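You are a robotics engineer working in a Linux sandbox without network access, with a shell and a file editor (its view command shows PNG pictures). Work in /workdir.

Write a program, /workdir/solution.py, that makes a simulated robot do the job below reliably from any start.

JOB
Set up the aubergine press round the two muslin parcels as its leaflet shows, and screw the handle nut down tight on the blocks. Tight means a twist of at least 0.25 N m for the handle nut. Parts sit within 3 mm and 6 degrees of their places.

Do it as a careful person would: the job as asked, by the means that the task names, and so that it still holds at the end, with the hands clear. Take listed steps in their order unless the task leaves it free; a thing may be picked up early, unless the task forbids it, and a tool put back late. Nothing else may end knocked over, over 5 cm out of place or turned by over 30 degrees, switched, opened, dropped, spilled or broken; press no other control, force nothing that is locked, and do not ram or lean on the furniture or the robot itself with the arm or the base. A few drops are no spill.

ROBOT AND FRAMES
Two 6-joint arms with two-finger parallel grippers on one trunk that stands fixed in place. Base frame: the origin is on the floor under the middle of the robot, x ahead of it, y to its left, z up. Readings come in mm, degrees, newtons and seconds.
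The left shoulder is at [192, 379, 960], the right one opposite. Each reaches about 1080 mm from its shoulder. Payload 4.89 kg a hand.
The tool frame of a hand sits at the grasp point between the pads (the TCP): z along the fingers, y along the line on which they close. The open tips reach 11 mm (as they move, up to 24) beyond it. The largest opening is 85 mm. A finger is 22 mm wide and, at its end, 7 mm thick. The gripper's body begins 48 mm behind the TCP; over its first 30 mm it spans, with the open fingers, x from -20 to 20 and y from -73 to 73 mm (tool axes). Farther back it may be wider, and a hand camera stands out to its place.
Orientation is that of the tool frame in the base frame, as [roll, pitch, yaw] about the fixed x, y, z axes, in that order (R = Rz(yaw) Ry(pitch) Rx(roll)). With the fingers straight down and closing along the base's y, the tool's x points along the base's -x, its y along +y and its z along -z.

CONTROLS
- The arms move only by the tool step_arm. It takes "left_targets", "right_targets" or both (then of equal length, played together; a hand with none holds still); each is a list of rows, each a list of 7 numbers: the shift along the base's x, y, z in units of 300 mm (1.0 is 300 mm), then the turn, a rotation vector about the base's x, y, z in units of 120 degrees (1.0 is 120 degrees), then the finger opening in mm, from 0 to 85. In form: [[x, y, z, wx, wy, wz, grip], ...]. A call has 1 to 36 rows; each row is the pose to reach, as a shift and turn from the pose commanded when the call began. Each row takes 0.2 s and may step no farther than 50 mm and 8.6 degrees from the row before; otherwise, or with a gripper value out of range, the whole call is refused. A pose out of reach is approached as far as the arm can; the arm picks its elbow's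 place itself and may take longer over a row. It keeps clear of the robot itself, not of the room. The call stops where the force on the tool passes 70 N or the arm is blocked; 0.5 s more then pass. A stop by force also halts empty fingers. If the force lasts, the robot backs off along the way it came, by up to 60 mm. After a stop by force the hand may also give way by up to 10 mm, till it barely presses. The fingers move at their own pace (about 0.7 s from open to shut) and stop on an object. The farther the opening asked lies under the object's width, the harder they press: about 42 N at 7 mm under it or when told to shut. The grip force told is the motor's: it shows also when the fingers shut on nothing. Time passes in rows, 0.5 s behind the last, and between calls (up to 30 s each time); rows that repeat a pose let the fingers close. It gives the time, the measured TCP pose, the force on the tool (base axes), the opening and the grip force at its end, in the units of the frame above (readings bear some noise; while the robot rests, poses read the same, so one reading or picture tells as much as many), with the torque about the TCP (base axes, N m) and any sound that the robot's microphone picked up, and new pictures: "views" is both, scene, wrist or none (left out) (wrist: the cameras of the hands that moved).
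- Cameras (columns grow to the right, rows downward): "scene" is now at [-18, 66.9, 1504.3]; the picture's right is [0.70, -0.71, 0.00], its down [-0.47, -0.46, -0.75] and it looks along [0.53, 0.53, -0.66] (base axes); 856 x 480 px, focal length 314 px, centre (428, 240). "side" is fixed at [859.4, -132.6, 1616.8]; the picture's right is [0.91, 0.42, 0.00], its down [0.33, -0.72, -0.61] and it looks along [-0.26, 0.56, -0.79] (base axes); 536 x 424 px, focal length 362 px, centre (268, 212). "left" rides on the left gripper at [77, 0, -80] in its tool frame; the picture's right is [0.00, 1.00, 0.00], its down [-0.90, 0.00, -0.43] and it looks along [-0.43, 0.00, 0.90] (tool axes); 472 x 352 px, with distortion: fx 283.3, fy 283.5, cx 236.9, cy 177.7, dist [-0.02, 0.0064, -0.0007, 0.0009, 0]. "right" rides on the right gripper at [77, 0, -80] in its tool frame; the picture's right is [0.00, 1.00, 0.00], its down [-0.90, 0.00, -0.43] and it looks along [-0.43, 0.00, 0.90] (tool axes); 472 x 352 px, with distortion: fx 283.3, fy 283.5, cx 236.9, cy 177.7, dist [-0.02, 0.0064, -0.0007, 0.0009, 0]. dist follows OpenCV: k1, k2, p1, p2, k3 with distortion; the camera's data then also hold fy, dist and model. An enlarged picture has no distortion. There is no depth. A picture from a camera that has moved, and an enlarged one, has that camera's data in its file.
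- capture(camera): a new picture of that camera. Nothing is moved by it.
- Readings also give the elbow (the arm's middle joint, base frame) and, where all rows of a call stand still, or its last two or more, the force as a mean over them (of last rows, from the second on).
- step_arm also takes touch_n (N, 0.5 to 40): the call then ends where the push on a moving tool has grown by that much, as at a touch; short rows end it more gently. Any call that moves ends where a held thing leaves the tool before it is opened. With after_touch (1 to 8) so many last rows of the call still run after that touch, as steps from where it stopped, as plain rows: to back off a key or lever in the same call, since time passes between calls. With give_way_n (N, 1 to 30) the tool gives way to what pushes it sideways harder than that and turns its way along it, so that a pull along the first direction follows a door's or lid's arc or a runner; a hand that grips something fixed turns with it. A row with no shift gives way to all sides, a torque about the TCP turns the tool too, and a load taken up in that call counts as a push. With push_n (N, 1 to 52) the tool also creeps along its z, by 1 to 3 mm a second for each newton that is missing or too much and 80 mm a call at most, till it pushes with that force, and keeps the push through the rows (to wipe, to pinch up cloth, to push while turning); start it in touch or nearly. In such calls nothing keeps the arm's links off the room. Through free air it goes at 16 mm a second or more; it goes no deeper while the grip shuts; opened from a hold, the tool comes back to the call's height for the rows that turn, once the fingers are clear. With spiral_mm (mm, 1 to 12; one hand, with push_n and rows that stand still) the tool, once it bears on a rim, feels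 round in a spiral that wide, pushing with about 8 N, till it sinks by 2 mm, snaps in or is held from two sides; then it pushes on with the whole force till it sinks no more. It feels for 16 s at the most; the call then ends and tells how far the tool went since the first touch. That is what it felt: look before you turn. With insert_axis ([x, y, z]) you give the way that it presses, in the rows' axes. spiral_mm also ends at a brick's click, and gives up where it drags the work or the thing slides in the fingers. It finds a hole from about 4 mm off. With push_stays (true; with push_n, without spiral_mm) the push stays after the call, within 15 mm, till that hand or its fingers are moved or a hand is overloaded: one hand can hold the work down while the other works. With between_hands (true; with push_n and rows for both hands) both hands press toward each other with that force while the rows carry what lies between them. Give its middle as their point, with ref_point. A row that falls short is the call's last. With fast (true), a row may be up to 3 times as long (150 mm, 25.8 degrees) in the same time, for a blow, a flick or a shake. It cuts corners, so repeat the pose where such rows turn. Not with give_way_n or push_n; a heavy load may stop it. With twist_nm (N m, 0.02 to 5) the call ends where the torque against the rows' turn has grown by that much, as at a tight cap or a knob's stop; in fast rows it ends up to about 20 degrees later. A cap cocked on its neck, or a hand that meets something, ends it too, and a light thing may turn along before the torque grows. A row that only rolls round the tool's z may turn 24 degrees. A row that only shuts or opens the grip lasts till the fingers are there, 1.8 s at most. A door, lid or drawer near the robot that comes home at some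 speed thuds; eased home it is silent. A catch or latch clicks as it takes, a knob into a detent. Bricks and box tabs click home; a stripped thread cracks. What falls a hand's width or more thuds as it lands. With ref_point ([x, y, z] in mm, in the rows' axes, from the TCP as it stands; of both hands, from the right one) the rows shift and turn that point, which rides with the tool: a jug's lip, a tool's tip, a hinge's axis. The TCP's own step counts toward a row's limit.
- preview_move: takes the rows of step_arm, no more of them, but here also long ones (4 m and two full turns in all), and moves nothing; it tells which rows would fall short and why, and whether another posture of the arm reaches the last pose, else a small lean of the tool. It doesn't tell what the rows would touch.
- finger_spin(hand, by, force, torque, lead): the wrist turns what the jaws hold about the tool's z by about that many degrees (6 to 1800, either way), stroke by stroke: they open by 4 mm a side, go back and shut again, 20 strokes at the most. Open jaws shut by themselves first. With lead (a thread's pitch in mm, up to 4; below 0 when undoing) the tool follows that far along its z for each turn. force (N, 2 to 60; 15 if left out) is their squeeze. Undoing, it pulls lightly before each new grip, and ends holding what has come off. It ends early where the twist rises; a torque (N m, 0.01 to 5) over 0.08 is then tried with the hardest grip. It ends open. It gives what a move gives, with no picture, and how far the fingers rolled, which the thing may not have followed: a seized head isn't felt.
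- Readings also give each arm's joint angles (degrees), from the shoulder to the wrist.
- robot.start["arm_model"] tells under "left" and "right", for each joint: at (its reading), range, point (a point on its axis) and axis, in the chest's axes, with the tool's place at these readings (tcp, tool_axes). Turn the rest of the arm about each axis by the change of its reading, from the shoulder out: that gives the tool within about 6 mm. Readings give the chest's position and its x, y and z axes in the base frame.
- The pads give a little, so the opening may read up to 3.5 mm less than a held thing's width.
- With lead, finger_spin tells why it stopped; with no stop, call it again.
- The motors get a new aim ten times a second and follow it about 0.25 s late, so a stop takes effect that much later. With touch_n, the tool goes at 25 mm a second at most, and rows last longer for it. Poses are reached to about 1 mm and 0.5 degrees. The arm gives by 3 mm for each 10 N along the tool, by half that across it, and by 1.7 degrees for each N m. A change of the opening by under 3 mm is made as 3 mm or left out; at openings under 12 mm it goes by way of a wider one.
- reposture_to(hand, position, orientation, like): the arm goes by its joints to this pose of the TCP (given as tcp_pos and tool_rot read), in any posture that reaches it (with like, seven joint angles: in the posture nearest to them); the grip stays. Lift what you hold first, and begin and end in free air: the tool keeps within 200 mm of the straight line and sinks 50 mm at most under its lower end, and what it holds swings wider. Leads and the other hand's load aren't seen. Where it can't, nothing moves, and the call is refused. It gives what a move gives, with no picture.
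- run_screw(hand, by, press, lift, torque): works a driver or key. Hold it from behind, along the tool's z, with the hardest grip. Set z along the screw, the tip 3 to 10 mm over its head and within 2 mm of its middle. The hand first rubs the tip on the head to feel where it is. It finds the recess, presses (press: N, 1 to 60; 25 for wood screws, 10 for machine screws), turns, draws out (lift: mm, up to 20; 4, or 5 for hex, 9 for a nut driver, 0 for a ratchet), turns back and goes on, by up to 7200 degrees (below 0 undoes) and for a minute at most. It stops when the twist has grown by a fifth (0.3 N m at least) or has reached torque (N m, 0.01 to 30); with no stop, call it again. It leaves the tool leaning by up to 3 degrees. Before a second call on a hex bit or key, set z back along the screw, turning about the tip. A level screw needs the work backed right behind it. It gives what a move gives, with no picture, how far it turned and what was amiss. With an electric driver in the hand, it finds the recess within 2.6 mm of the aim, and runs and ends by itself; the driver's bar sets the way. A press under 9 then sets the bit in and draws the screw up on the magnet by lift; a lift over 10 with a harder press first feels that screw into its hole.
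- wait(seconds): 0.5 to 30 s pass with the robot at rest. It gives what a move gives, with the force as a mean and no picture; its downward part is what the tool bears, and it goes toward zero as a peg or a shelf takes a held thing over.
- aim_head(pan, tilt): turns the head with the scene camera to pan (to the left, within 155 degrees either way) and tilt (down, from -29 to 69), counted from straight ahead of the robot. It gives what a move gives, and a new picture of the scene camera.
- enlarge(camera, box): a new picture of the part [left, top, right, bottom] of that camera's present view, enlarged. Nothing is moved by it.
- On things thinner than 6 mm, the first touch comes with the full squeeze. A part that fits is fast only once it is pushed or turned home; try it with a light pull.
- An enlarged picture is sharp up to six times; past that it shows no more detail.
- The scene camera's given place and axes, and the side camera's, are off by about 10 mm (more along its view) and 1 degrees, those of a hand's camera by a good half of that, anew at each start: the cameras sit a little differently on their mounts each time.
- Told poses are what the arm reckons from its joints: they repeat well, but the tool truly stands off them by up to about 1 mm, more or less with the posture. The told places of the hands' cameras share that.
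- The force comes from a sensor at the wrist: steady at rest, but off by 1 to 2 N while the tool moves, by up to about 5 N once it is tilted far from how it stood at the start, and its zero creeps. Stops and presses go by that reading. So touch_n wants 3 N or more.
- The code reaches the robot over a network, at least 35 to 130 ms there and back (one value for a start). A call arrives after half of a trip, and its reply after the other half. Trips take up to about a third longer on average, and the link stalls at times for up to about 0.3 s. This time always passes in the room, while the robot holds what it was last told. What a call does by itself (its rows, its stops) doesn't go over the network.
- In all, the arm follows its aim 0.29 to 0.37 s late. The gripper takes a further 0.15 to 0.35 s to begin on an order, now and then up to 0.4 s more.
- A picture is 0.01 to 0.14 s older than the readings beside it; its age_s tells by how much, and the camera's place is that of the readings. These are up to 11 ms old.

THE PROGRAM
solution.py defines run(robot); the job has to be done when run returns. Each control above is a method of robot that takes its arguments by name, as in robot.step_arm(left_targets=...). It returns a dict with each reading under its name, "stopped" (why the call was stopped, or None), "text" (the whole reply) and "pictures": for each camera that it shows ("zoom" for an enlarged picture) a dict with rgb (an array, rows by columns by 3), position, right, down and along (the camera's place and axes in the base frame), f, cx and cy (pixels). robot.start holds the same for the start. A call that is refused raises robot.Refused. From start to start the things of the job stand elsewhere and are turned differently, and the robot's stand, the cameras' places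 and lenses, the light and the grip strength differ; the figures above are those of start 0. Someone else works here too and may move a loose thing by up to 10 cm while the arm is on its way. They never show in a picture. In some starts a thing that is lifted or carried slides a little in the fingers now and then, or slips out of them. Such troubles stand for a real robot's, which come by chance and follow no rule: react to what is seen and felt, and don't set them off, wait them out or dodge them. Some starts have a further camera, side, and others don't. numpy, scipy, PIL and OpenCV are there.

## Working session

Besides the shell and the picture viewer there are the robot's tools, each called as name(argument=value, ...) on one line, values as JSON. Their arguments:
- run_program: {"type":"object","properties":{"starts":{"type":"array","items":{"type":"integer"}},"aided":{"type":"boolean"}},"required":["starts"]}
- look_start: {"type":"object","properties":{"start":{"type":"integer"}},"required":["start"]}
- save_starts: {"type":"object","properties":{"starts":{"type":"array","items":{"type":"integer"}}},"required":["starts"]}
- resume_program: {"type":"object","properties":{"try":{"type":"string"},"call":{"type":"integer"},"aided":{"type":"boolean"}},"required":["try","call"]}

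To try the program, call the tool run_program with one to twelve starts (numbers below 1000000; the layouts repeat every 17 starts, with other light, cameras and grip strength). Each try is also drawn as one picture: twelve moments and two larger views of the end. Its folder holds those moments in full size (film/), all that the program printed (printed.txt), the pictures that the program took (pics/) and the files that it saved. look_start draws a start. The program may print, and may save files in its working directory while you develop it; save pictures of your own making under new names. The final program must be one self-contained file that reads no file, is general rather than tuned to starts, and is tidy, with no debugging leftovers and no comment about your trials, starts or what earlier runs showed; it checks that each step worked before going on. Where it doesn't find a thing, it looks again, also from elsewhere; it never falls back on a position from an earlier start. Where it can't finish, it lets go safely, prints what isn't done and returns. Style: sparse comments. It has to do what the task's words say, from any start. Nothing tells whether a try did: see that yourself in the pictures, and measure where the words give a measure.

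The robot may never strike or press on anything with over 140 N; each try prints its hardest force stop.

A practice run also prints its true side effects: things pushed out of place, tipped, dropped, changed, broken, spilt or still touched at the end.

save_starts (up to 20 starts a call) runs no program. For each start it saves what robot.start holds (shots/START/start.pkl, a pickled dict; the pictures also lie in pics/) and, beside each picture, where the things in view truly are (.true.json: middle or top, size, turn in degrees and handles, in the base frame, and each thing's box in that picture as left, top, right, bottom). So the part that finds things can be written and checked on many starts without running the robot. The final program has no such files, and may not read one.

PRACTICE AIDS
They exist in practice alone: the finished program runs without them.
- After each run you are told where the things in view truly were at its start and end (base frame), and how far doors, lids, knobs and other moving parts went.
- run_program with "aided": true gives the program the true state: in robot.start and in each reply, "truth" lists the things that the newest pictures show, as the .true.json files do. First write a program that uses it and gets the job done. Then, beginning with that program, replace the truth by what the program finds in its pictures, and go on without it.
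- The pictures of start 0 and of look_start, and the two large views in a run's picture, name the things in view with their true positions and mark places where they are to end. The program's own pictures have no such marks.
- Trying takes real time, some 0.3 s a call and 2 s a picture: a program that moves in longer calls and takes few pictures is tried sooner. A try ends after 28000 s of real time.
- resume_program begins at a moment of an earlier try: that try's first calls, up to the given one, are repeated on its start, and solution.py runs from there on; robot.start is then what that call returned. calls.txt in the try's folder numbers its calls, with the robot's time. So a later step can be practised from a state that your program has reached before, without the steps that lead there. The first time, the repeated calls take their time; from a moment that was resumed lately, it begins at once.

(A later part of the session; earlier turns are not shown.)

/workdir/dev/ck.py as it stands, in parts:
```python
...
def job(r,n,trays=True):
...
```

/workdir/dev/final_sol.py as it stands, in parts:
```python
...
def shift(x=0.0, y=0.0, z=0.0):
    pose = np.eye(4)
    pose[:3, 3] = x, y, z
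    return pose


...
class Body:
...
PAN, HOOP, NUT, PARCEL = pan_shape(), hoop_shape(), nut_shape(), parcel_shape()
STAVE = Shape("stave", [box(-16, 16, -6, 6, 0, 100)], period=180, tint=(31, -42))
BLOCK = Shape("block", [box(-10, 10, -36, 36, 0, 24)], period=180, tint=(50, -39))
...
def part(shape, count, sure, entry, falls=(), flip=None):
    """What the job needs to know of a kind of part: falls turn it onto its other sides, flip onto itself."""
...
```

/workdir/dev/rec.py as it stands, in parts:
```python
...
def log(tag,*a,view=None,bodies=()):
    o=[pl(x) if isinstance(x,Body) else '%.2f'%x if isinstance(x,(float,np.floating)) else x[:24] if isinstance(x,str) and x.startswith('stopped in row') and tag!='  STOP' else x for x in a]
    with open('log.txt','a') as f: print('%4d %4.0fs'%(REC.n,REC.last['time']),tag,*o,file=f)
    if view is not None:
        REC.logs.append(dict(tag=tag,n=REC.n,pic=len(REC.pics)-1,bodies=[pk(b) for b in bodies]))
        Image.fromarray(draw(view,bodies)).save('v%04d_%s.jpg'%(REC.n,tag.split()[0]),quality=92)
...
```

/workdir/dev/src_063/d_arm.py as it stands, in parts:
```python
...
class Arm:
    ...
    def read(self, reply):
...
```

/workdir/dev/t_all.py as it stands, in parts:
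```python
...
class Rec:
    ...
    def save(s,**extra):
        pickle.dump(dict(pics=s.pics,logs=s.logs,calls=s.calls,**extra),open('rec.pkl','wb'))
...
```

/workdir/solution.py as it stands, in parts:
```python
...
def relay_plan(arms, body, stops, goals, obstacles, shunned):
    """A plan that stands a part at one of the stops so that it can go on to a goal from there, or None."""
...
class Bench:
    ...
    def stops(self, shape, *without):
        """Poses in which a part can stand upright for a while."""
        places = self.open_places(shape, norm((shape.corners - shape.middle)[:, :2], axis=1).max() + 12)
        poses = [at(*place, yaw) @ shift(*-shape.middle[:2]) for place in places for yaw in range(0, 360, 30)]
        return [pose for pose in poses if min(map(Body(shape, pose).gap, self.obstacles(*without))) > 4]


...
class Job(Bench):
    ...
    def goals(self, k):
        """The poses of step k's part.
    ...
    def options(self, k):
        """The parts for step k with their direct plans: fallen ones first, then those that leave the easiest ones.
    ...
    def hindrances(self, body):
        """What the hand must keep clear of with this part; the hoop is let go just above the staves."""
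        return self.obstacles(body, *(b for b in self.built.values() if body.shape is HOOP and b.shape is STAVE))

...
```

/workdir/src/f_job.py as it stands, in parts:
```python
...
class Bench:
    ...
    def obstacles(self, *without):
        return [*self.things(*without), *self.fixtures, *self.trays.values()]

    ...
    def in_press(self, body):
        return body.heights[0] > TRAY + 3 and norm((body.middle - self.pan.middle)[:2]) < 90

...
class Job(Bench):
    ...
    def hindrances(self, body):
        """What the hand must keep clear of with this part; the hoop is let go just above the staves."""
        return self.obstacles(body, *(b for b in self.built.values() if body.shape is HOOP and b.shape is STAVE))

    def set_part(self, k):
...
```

View /workdir/m0.png

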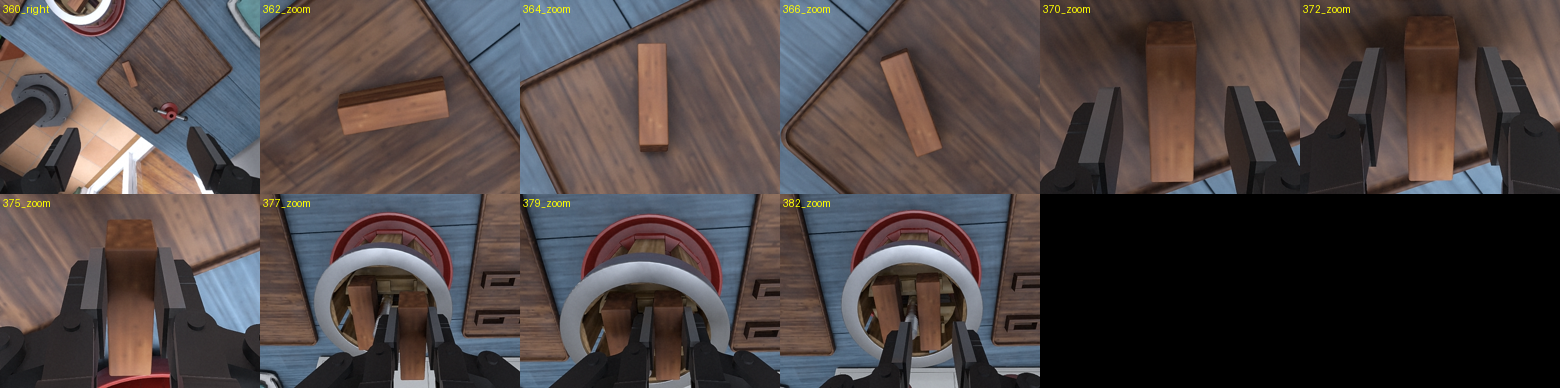

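```bash
cd /workdir; grep -h " plan 1[34] \|^plan 1[34]\|plan.*block" runs/0[3-6]*/printed.txt | head -5; echo; grep -l "plan.*block" runs/*/printed.txt | wc -l;  grep -h "plan.*block" runs/*/printed.txt | grep -o "plan 1[34]\|\(left\|right\) [0-9.]* [0-9.]*" | paste - - | awk '{print $2,$5}' | sort | uniq -c; sed -n 350,384p runs/063_start95/calls.txt | awk '{printf "%s ", $0; printf "| "}'; python3 - <<'E'
from PIL import Image
im=Image.new('RGB',(1500,620))
for i,k in enumerate((379,382)):
    t=Image.open(f'runs/063_start95/pics/{k}_zoom.png').convert('RGB').crop((90,110,390,351)).resize((750,602),Image.LANCZOS)
    im.paste(t,(i*750,0))
im.save('m0.png')
E
```

```text
0
350 774.7 s step_arm | 351 776.3 s step_arm | 352 776.4 s enlarge | 353 781.8 s step_arm | 354 783.2 s step_arm | 355 783.3 s enlarge | 356 786.4 s step_arm | 357 788.3 s step_arm | 358 791.4 s step_arm | 359 793.2 s step_arm | 360 794.5 s step_arm | 361 796.7 s step_arm | 362 796.8 s enlarge | 363 799.9 s step_arm | 364 801.6 s step_arm | 365 804.6 s step_arm | 366 806.7 s step_arm | 367 808.0 s step_arm | 368 810.4 s step_arm | 369 810.5 s enlarge | 370 813.6 s step_arm | 371 815.4 s step_arm | 372 818.5 s step_arm | 373 820.6 s step_arm | 374 821.8 s step_arm | 375 824.3 s step_arm | 376 824.3 s enlarge | 377 827.4 s step_arm | 378 829.2 s step_arm | 379 832.3 s step_arm | 380 834.4 s step_arm | 381 835.6 s step_arm | 382 838.1 s step_arm | 383 838.1 s enlarge | 384 841.2 s step_arm | 
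```

View /workdir/m0.png

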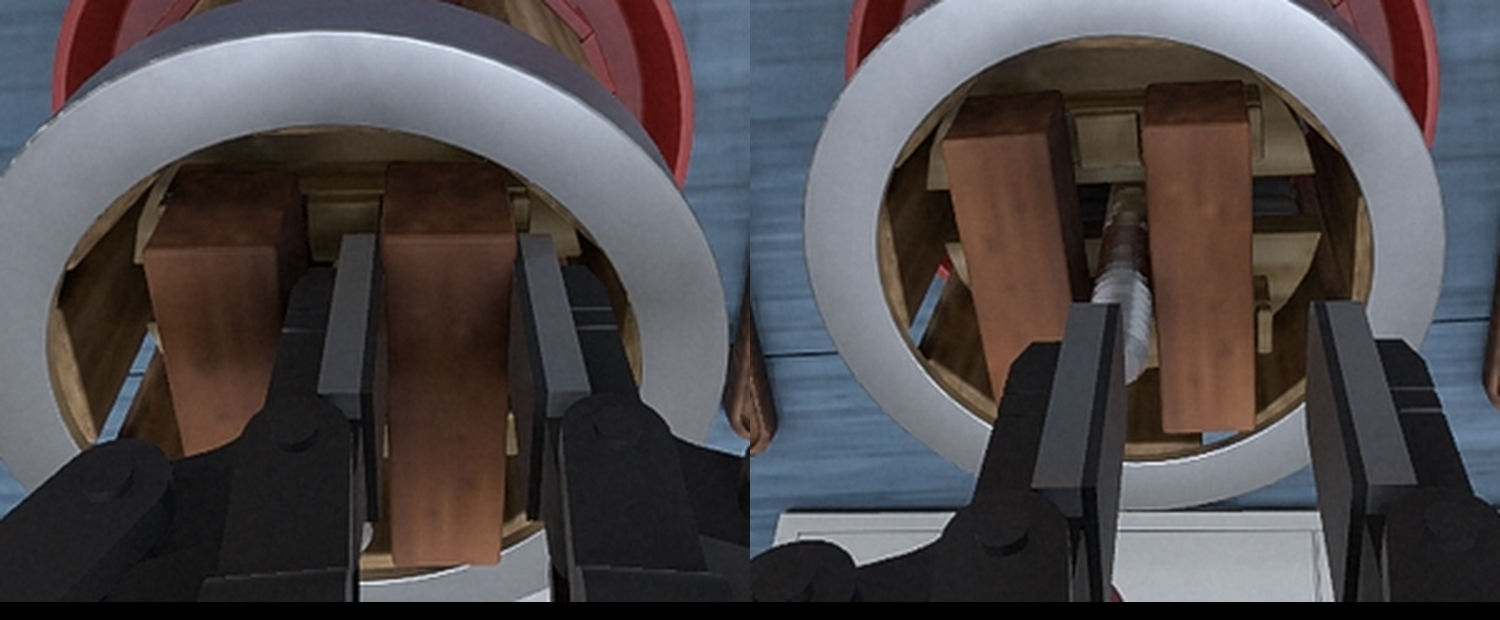

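```bash
cd /workdir; cat dev/lg.sh; ls runs/057_start* runs/045_start* -d | head -3; for f in runs/*/log*.txt; do grep -H "plan 1[34] " $f; done 2>/dev/null | tail -4; grep -h "plan 1[34] " runs/*/log*.txt 2>/dev/null | grep -o "plan 1[34]\|\(left\|right\) [0-9.]* [0-9.]*" | paste - - | awk '{print $2,$5}' | sort | uniq -c; grep -n "hindrances" src/*.py; grep -n "def obstacles" -A8 src/f_job.py; grep -n "def review" -A28 src/f_job.py
```

```text
#!/bin/bash
# lg.sh RUN [from] [to] [extra pattern]
awk -v a=${2:-0} -v b=${3:-99999} '$1>=a && $1<=b' /workdir/runs/$1/log.txt | grep -E "TROUBLE|DROP|draw|SLID|examine|gone|WRONG|review|RELAY|JUDGE${4:+|$4}" | sed -E 's/ lean / L/g; s/\.[0-9]([,|])/\1/g; s/ +/ /g' | cut -c1-150
runs/045_start70
runs/045_start71
runs/045_start72
runs/055_start65/log.txt: 613 1452s plan 14 block(707.2,-277.8,757.0|-150.0 lean 0.0) right 10.00 72 85 2.17 direct
runs/057_start65/log.txt: 614 1454s plan 14 block(707.2,-277.8,757.0|-150.0 lean 0.0) right 10.00 72 85 2.17 direct
runs/057_start65/log.txt: 760 1830s plan 13 block(707.7,-277.6,757.0|150.0 lean 0.0) right 10.00 72 85 2.25 direct
runs/057_start65/log.txt: 775 1856s plan 14 block(921.6,-61.9,752.0|-150.0 lean 0.0) right 10.00 72 85 5.42 direct
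     26 13 20
     66 13 72
      9 14 20
     60 14 72
src/f_job.py:465:            plan = best_plan(self.ready, body, goals, self.hindrances(body), self.shunned)
src/f_job.py:471:    def hindrances(self, body):
src/f_job.py:486:                                        self.hindrances(body), self.shunned)
19:    def obstacles(self, *without):
20-        return [*self.things(*without), *self.fixtures, *self.trays.values()]
21-
22-    def missing(self, shape):
23-        return KIT[shape].count - sum(body.shape is shape for body in self.things())
24-
25-    @property
26-    def complete(self):
27-        return not any(map(self.missing, KIT))
350:    def review(self):
351-        """Works out afresh which of the topmost parts sit in their places; those that sit wrong count as loose."""
352-        views = self.views_of(self.pan.middle, apply(self.pan.pose, prism(arc(95), 0, 150)))
353-        self.shaken = bool(self.built) and not self.complete
354-        if len(views) < 2:
355-            return
356-        self.measure_pan(views)
357-        self.measure_hoop(views)
358-        self.measure_boards(views)
359-        first = min((k for k in range(len(STEPS)) if k not in self.built), default=None)
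360-        if first is None:
361-            return
362-        shape, found = STEPS[first].shape, self.sight_in_press(STEPS[first].shape, views)
363-        if first and not found:
364-            shape, found = STEPS[first - 1].shape, self.sight_in_press(STEPS[first - 1].shape, views)
365-        self.loose += found
366-        covers = [body for body in self.loose if shape is BOARD and body.shape is BLOCK]
367-        for body, k in product(found, [k for k, step in enumerate(STEPS) if step.shape is shape]):
368-            places, others = self.places(k), self.obstacles(body, *covers)
369-            tilted = shape is BLOCK and likeness(body, views, self.things(body)) < 0.55
370-            error = max(disorder(body, places), tilted)
371-            if error < 1 or error < 1.5 and not best_plan(self.ready, body, places, others, Counter()):
372-                self.loose.remove(body)
373-                self.built[k] = body
374-        log("review", len(self.built), len(self.loose), view=views[0], bodies=found)
375-        self.adopt(self.slanted(views, self.pan.middle, 120), views)
376-
377-    def bare(self, points, views):
378-        """How much of the table under the points the views show bare."""
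```

```bash
cd /workdir; for f in $(grep -l "plan 14 .*) \(left\|right\) [0-9.]* 20 " runs/*/log.txt); do echo "== $f"; grep -A14 "plan 14 .*) \(left\|right\) [0-9.]* 20 " $f | grep "plan 14\|placed\|other\|seat" | cut -c1-130; done | head -50; sed -n 1,18p src/f_job.py; grep -n "def measure_boards" -A14 src/f_job.py; grep -n "def seek" -A30 src/f_job.py
```

```text
== runs/017_start7/log.txt
 241  483s plan 14 block(742.0,-336.7,757.0|58.5 lean 0.0) right 0.00 20 36 2.24 direct
 252  501s seat [-0.09 -0.15  0.  ] 0.41 height 0.25 0.83
 255  505s   other 13 [0.79 1.21 0.  ] 0.45 0.95
 255  505s placed 14 [-0.12  0.11  0.  ] 0.45 0.91
== runs/020_start8/log.txt
 364  783s plan 14 block(701.2,-390.2,757.0|94.1 lean 0.0) right 0.00 20 36 2.21 direct
 375  800s seat [0.51 0.15 0.  ] 0.31 height 0.24 0.81
 378  803s   other 13 [ 0.06 -1.48  0.01] 0.31 0.89
 378  803s placed 14 [ 0.02 -0.06  0.01] 0.23 0.91
== runs/024_start28/log.txt
 281  574s plan 14 block(716.2,-243.7,757.0|86.2 lean 0.0) right 0.00 20 36 2.26 direct
 292  592s seat [ 0.4  -0.55 -0.  ] 0.32 height 0.33 0.88
 295  596s   other 13 [ 0.68 -1.63 -0.01] 1.70 0.90
 295  596s placed 14 [ 0.37 -0.59 -0.  ] 0.99 0.92
== runs/024_start29/log.txt
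 259  529s plan 14 block(676.9,-235.4,757.0|74.9 lean 0.0) right 0.00 20 36 2.14 direct
 270  548s seat [0.4  0.41 0.  ] 0.12 height 0.29 0.76
 273  551s   other 13 [1.14 1.38 0.02] 0.39 0.77
 273  551s placed 14 [ 0.17  0.66 -0.01] 0.08 0.88
== runs/024_start31/log.txt
 240  485s plan 14 block(665.2,-317.2,757.0|175.2 lean 0.0) right 0.00 20 36 2.30 direct
 252  509s seat [0.02 0.36 0.  ] 0.32 height 0.45 0.81
 255  513s   other 13 [-0.73 -0.72  0.03] 0.32 0.85
 255  513s placed 14 [-0.1   0.14  0.03] 0.18 0.96
== runs/024_start32/log.txt
 297  597s plan 14 block(711.7,-259.4,757.0|90.7 lean 0.0) right 0.00 20 36 2.27 direct
 308  616s seat [ 0.15 -0.29  0.  ] 0.22 height 0.46 0.81
 311  619s   other 13 [ 1.75 -0.42  0.  ] 1.06 0.86
 311  619s placed 14 [ 0.13 -1.6   0.02] 0.99 0.92
== runs/044_start66/log.txt
 311  671s plan 14 block(710.4,-260.3,757.0|90.6 lean 0.0) right 0.00 20 36 3.36 direct
 322  691s seat [1.   0.58 0.  ] 0.42 height 0.54 0.80
 325  694s   other 13 [ 2.14  0.21 -0.01] 0.93 0.93
 325  694s placed 14 [ 1.18 -0.04  0.01] 0.63 0.91
== runs/051_start65/log.txt
 529 1226s plan 14 block(902.0,-121.7,752.0|120.0 lean 0.0) right 0.00 20 36 3.63 direct
 540 1250s seat [0.97 0.47 0.  ] 0.58 height 0.61 0.85
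 543 1254s   other 13 [0.11 1.06 0.06] 0.18 0.84
 543 1254s placed 14 [1.29 0.27 0.02] 0.62 0.88
== runs/055_start65/log.txt
 600 1395s plan 14 block(783.7,-47.8,852.1|176.8 lean 0.5) right 12.00 20 24 7.48 RELAY [ 707.2  -277.72]
 613 1452s plan 14 block(707.2,-277.8,757.0|-150.0 lean 0.0) right 10.00 72 85 2.17 direct


# ---------------------------------------------------------------- the bench

class Bench:
    """Knows where things are, and looks for them."""

    def __init__(self, robot):
        self.robot = robot
        self.arms = [Arm(robot, name) for name in HANDS]
        self.pan = self.frame = None
        self.fixtures, self.trays, self.loose, self.built = [], {}, [], {}
        self.views, self.homes, self.refuted = [], [], []
        self.searched = self.shaken = False

    def things(self, *without):
        return [body for body in (self.pan, *self.loose, *self.built.values()) if body and body not in without]

290:    def measure_boards(self, views):
291-        """Follows the boards where they have shifted; once one is off its place, it and the blocks count as loose."""
292-        for k, board in [item for item in self.built.items() if item[1].shape is BOARD]:
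293-            tries = [Body(BOARD, shift(*offset) @ board.pose @ turn(z=yaw))
294-                     for offset in [(0, 0), *arc(3, 4)] for yaw in (0, -4, 4)]
295-            sure, seen = best_fit(tries, views, lambda body: on_level(body, yaw=2, height=0.3, tilt=0.5),
296-                                  self.things(board))
297-            board.pose = seen.pose if sure > 0.7 else board.pose
298-            log("board", k, *misfit(seen, self.places(k)), sure)
299-            if disorder(board, self.places(k)) > 1.15 and NUT_STEP not in self.built:
300-                self.loose += [self.built.pop(j) for j in list(self.built) if j == k or STEPS[j].shape is BLOCK]
301-
302-    @property
303-    def skew(self):
304-        """How far the hoop is off the pan's middle, as it is when the staves lean."""
235:    def seek(self, near):
236-        """Searches the table, from near a spot outward, until no part is missing."""
237-        spots = apply(self.frame, [(-265, 25, 0), (265, 25, 0), (0, -40, 0), (-330, 200, 0), (330, 200, 0),
238-                                   (-450, -40, 0), (450, -40, 0)])
239-        for spot in sorted(spots, key=lambda spot: norm((spot - near)[:2])):
240-            if not self.complete and not self.searched:
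241-                self.look_round(spot)
242-        self.searched = not self.complete
243-
244-    def find_pan(self, views):
245-        def merit(pan):
246-            built = [Body(b.shape, pan.pose @ inv(self.pan.pose) @ b.pose) for b in self.built.values()]
247-            fit(pan, views, on_level(pan), built, (3, 2, 1.5, 1))
248-            spout = np.mean([is_red(v, apply(pan.pose, SPOUT)) for v in views])
249-            return support(pan, views, built) + 0.1 * spout
250-        guesses = [self.pan, *search(PAN, views, self.pan.middle, 150, TABLE, count=2)]
251-        pans = [Body(PAN, guess.pose @ turn(z=yaw)) for guess in guesses for yaw in range(0, 360, 45)]
252-        best, pan = max(((merit(pan), pan) for pan in pans), key=lambda option: option[0])
253-        log("find_pan", pan, best, view=views[0], bodies=[pan])
254-        if best > 0.45:
255-            self.move_press(pan.pose)
256-
257-    def move_press(self, pose):
258-        for body in list(filter(self.in_press, self.things(self.pan))):
259-            body.pose = pose @ inv(self.pan.pose) @ body.pose
260-        self.pan.pose = pose
261-
262-    def measure_pan(self, views, held=()):
263-        """Measures the pan's place anew; False if too little of it shows there."""
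264-        others = [*filter(self.in_press, self.things(self.pan)), *held]
265-        tries = [Body(PAN, shift(*offset) @ self.pan.pose) for offset in [(0, 0), *arc(3.5, 6)]]
```

```bash
cd /workdir/dev; python3 - <<'E'
p='/workdir/src/f_job.py'
s=open(p).read()
a='''        """What the hand must keep clear of with this part; the hoop is let go just above the staves."""
        return self.obstacles(body, *(b for b in self.built.values() if body.shape is HOOP and b.shape is STAVE))
'''
b='''        """What the hand must keep clear of with this part.

        The hoop is let go just above the staves. A finger that opened between the blocks would push them apart.
        """
        built = self.built.values()
        margins = [Body(BLOCK, shift(*(self.pan.pose - b.pose)[:2, 3] / 5) @ b.pose) for b in built
                   if b.shape is body.shape is BLOCK and not self.in_press(body)]
        return self.obstacles(body, *(b for b in built if body.shape is HOOP and b.shape is STAVE)) + margins
'''
assert a in s
open(p,'w').write(s.replace(a,b))
E
python3 final.py; cat ck.py | head -30; sed -n 1,40p ../src/d_arm.py | head -60; ls ../runs/044_start66 ../runs/051_start65 | head -30
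```

```text
2474 lines; longest 119 ; over 130: 0 True
# offline job from a checkpoint
from tt import *
import sol
sol.log=lambda *a,**k:None
class Fake:
    Refused=Exception
def job(r,n,trays=True):
    f=sorted(f for f in glob.glob(f'/workdir/runs/{r}/ck*.pkl') if int(f[-8:-4])<=n)[-1]; D=pickle.load(open(f,'rb'))
    R=Fake(); R.start=D['start']; J=Job(R); u=lambda t:Body(SH[t[0]],t[1])
    J.pan=u(D['pan']); J.fixtures=[u(b) for b in D['fixtures']]; J.loose=[u(b) for b in D['loose']]; J.built={k:u(b) for k,b in D['built'].items()}; J.__dict__.update(D['st']); J.homes=[u(b) for b in D.get('homes') or [t for t in D['loose'] if t[0]!='stave']]
    for a,t in zip(J.arms,D['arms']): a.mount,a.cast,a.calibrated,a.opening=t
    A={a.name:a for a in J.arms}; J.views=[View(p,A[c].mount,w,A[c].cast) for p,c,w in D['views']]
    J.trays={TRAYS[k]:Body(TRAYS[k],p) for k,p in D.get('trays',{}).items()}
    if J.views and not J.trays and trays: J.find_trays(J.views)
    for a,o in zip(J.arms,J.arms[::-1]): o.neighbour=[Body(PARKED_ARM,J.parking(a))]; o.table=J.frame
    return J


# ---------------------------------------------------------------- arms

UPPER_ARM, FOREARM, WRIST_SIDE, WRIST_LINK, HAND_LENGTH = 425.0, 392.0, 134.0, 100.0, 242.0
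Posture = namedtuple("Posture", "swing bend roll links")


def spin_and_tilt(pose):
    """Splits a tool's orientation into a spin about the vertical and a tilt from it."""
    axis = np.cross(-UP, pose[:3, 2])
    tilt = axis / max(norm(axis), 1e-9) * np.degrees(np.arctan2(norm(axis), -pose[2, 2]))
    return heading((turn(*-tilt) @ pose @ DOWN)[:, 0]), tilt


def detours(start, target, low):
    """Simple ways to a target, the lowest first: straight, over what lies between and, to stay low, round it."""
    yield [target]
    offsets = sorted([(0, 0), *arc(45, 8), *arc(100, 12)], key=lambda p: norm(p) + norm((target - start)[:2, 3] + p))
    for rise in (0, 25, 50, 80, 110, 135, 160) if low else (0, 35, 70, 110, 160):
        first, last = (raised(p, max(start[2, 3], target[2, 3]) + rise - p[2, 3]) for p in (start, target))
        for lift, offset in product(([], [first]), offsets) if low else [([first], (0, 0))]:
            yield [*lift, shift(*offset) @ last, target]


class Arm:
    def __init__(self, robot, name):
        self.robot, self.name = robot, name
        self.side = 1 if name == "left" else -1
        self.shoulder = np.add(robot.start["chest position"], robot.start["arm_model"][name]["point"][0])
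        self.mount, self.cast, self.calibrated = np.eye(4), (-12, 10), False
        self.load, self.slid, self.offset = None, 0.0, np.zeros(3)
        self.blocked, self.neighbour, self.table = [], [], None
        self.read(robot.start)
        self.opening = min(85.0, self.width)

    def read(self, reply):
        self.pose = shift(*(self.offset + reply[self.name + "_tcp_pos"]))
        self.pose[:3, :3] = Rotation.from_euler("xyz", reply[self.name + "_tool_rot"], degrees=True).as_matrix()
        self.force = np.array(reply[self.name + "_force"])  #dev
../runs/044_start66:
calls.txt
ck0000.pkl
ck0028.pkl
ck0042.pkl
ck0058.pkl
ck0071.pkl
ck0085.pkl
ck0099.pkl
ck0112.pkl
ck0124.pkl
ck0139.pkl
ck0153.pkl
ck0167.pkl
ck0182.pkl
ck0195.pkl
ck0210.pkl
ck0225.pkl
ck0239.pkl
ck0253.pkl
ck0268.pkl
ck0283.pkl
ck0297.pkl
ck0311.pkl
ck0325.pkl
ck0339.pkl
film
film.png
log.txt
pics
```

```bash
cd /workdir/dev; cat build.sh; head -12 tt.py; cp ../solution.py /tmp/keep.py; ./build.sh dev/rec.py >/dev/null 2>&1; cp /tmp/keep.py ../solution.py; cat > q14.py <<'E'
from ck import *
import time
from multiprocessing import Pool
def one(r):
    n=None
    for l in open(f'/workdir/runs/{r}/log.txt'):
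        if ' plan 14 ' in l: n=int(l.split()[0]); break
    if n is None: return None
    try:
        J=job(r,n,False)
    except Exception as e: return f'{r} load {e!r}'[:80]
    if 13 not in J.built or 14 in J.built: return f'{r} state'
    out=[]
    try:
      for body,plan in J.options(14):
        if plan is None:
            plan=relay_plan(J.ready,body,J.stops(BLOCK,body),J.goals(14),J.hindrances(body),J.shunned); out.append('RELAY' if plan else 'NONE')
        if plan: out.append(f'{plan.arm.name} w{plan.grasp.width} c{plan.cost:.1f}')
    except Exception as e: return f'{r} err {e!r}'[:80]
    return r+' '+' '.join(out)
rs=[os.path.basename(os.path.dirname(f)) for f in sorted(glob.glob('/workdir/runs/0[2-5]*/log.txt'))]
with Pool(4) as p:
    for o in p.imap(one,rs):
        if o: print(o,end=' | ',flush=True)
E
sed -i '1i import os' q14.py; nproc; timeout 170 python3 q14.py
```

```text
#!/bin/bash
# build.sh [extra test file]
cd /workdir; cat src/[a-y]_*.py > dev/sol.py; cat dev/sol.py $1 > solution.py
# estimate vs truth for logged bodies
from dv import *
import glob
SH={s.name:s for s in (PAN,ROOM,LEAFLET,STAVE,HOOP,PARCEL,BOARD,BLOCK,NUT)}
N={'stave':'basket stave','hoop':'steel hoop','parcel':'muslin parcel','half board':'half board','block':'pressing block','handle nut':'handle nut','pan':'red press pan'}
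def load(r): return pickle.load(open(glob.glob('/workdir/runs/'+r+'*')[0]+'/rec.pkl','rb'))
def view(D,L):
    p=D['pics'][L['pic']]; m,c=D['arms'][p['cam']]; return View(p['pic'],m,p['w'],c)
def tru(D,L,b):
    T=[t for t in D['pics'][L['pic']]['truth'] or [] if t['name']==N[b.shape.name]]
    return min(T,key=lambda t:norm(t['centre']-b.middle),default=None)
if __name__=='__main__':
2
020_start8 right w72 c2.3 | 023_start12 right w72 c2.3 | 024_start28 right w72 c2.3 | 024_start29 right w72 c2.3 | 024_start30 right w72 c2.3 | 024_start31 right w72 c2.3 | 024_start32 right w72 c3.7 | 024_start33 right w72 c1.4 | 030_start1 right w72 c2.3 | 034_start34 left w72 c2.3 | 034_start36 right w72 c2.4 | 034_start37 right w72 c1.4 | 034_start38 left w72 c3.2 | 034_start40 right w72 c2.2 | 034_start41 right w72 c1.5 | 034_start42 right w72 c2.3 | 034_start43 right w72 c2.2 | 034_start44 right w72 c2.4 | 034_start45 right w72 c1.5 | 040_start46 right w72 c2.2 | 040_start47 right w72 c2.4 | 040_start48 right w72 c2.3 | 040_start49 right w72 c1.3 | 040_start50 right w72 c2.3 | 040_start51 left w72 c2.2 | 040_start52 right w72 c1.5 | 040_start54 right w72 c2.4 | 040_start55 left w72 c3.2 | 040_start56 left w72 c2.3 | 040_start57 right w72 c2.2 | 044_start58 right w72 c1.4 | 044_start59 right w72 c2.2 | 044_start60 right w72 c2.3 | 044_start61 right w72 c1.4 | 044_start62 right w72 c1.4 | 044_start63 right w72 c2.4 | 044_start64 right w72 c1.4 | 044_start65 right w72 c1.4 | 044_start66 right w72 c4.1 | 044_start67 right w72 c2.3 | 044_start68 left w72 c1.5 | 044_start69 right w72 c2.3 | 050_start78 right w72 c2.3 | 051_start52 right w72 c2.3 | 051_start55 left w72 c3.0 | 051_start56 left w72 c6.3 | 051_start59 right w72 c3.7 | 051_start61 right w72 c2.2 | 051_start65 right w72 c2.3 |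 054_start59 right w72 c3.7 | 055_start65 RELAY right w20 c7.5 | 057_start65 right w72 c2.2 | 
```

```bash
cd /workdir/dev; python3 final.py; cp ../solution.py final_064.py; rm -rf src_064; cp -r ../src src_064; diff final_063.py final_064.py; cd ..; python3 -c "import solution; print(solution.run)"; rm -rf __pycache__
```

```text
2474 lines; longest 119 ; over 130: 0 True
1897,1898c1897,1904
<         """What the hand must keep clear of with this part; the hoop is let go just above the staves."""
<         return self.obstacles(body, *(b for b in self.built.values() if body.shape is HOOP and b.shape is STAVE))
---
>         """What the hand must keep clear of with this part.
> 
>         The hoop is let go just above the staves. A finger that opened between the blocks would push them apart.
>         """
>         built = self.built.values()
>         margins = [Body(BLOCK, shift(*(self.pan.pose - b.pose)[:2, 3] / 5) @ b.pose) for b in built
>                    if b.shape is body.shape is BLOCK and not self.in_press(body)]
>         return self.obstacles(body, *(b for b in built if body.shape is HOOP and b.shape is STAVE)) + margins
<function run at 0x7f89647c8400>
```

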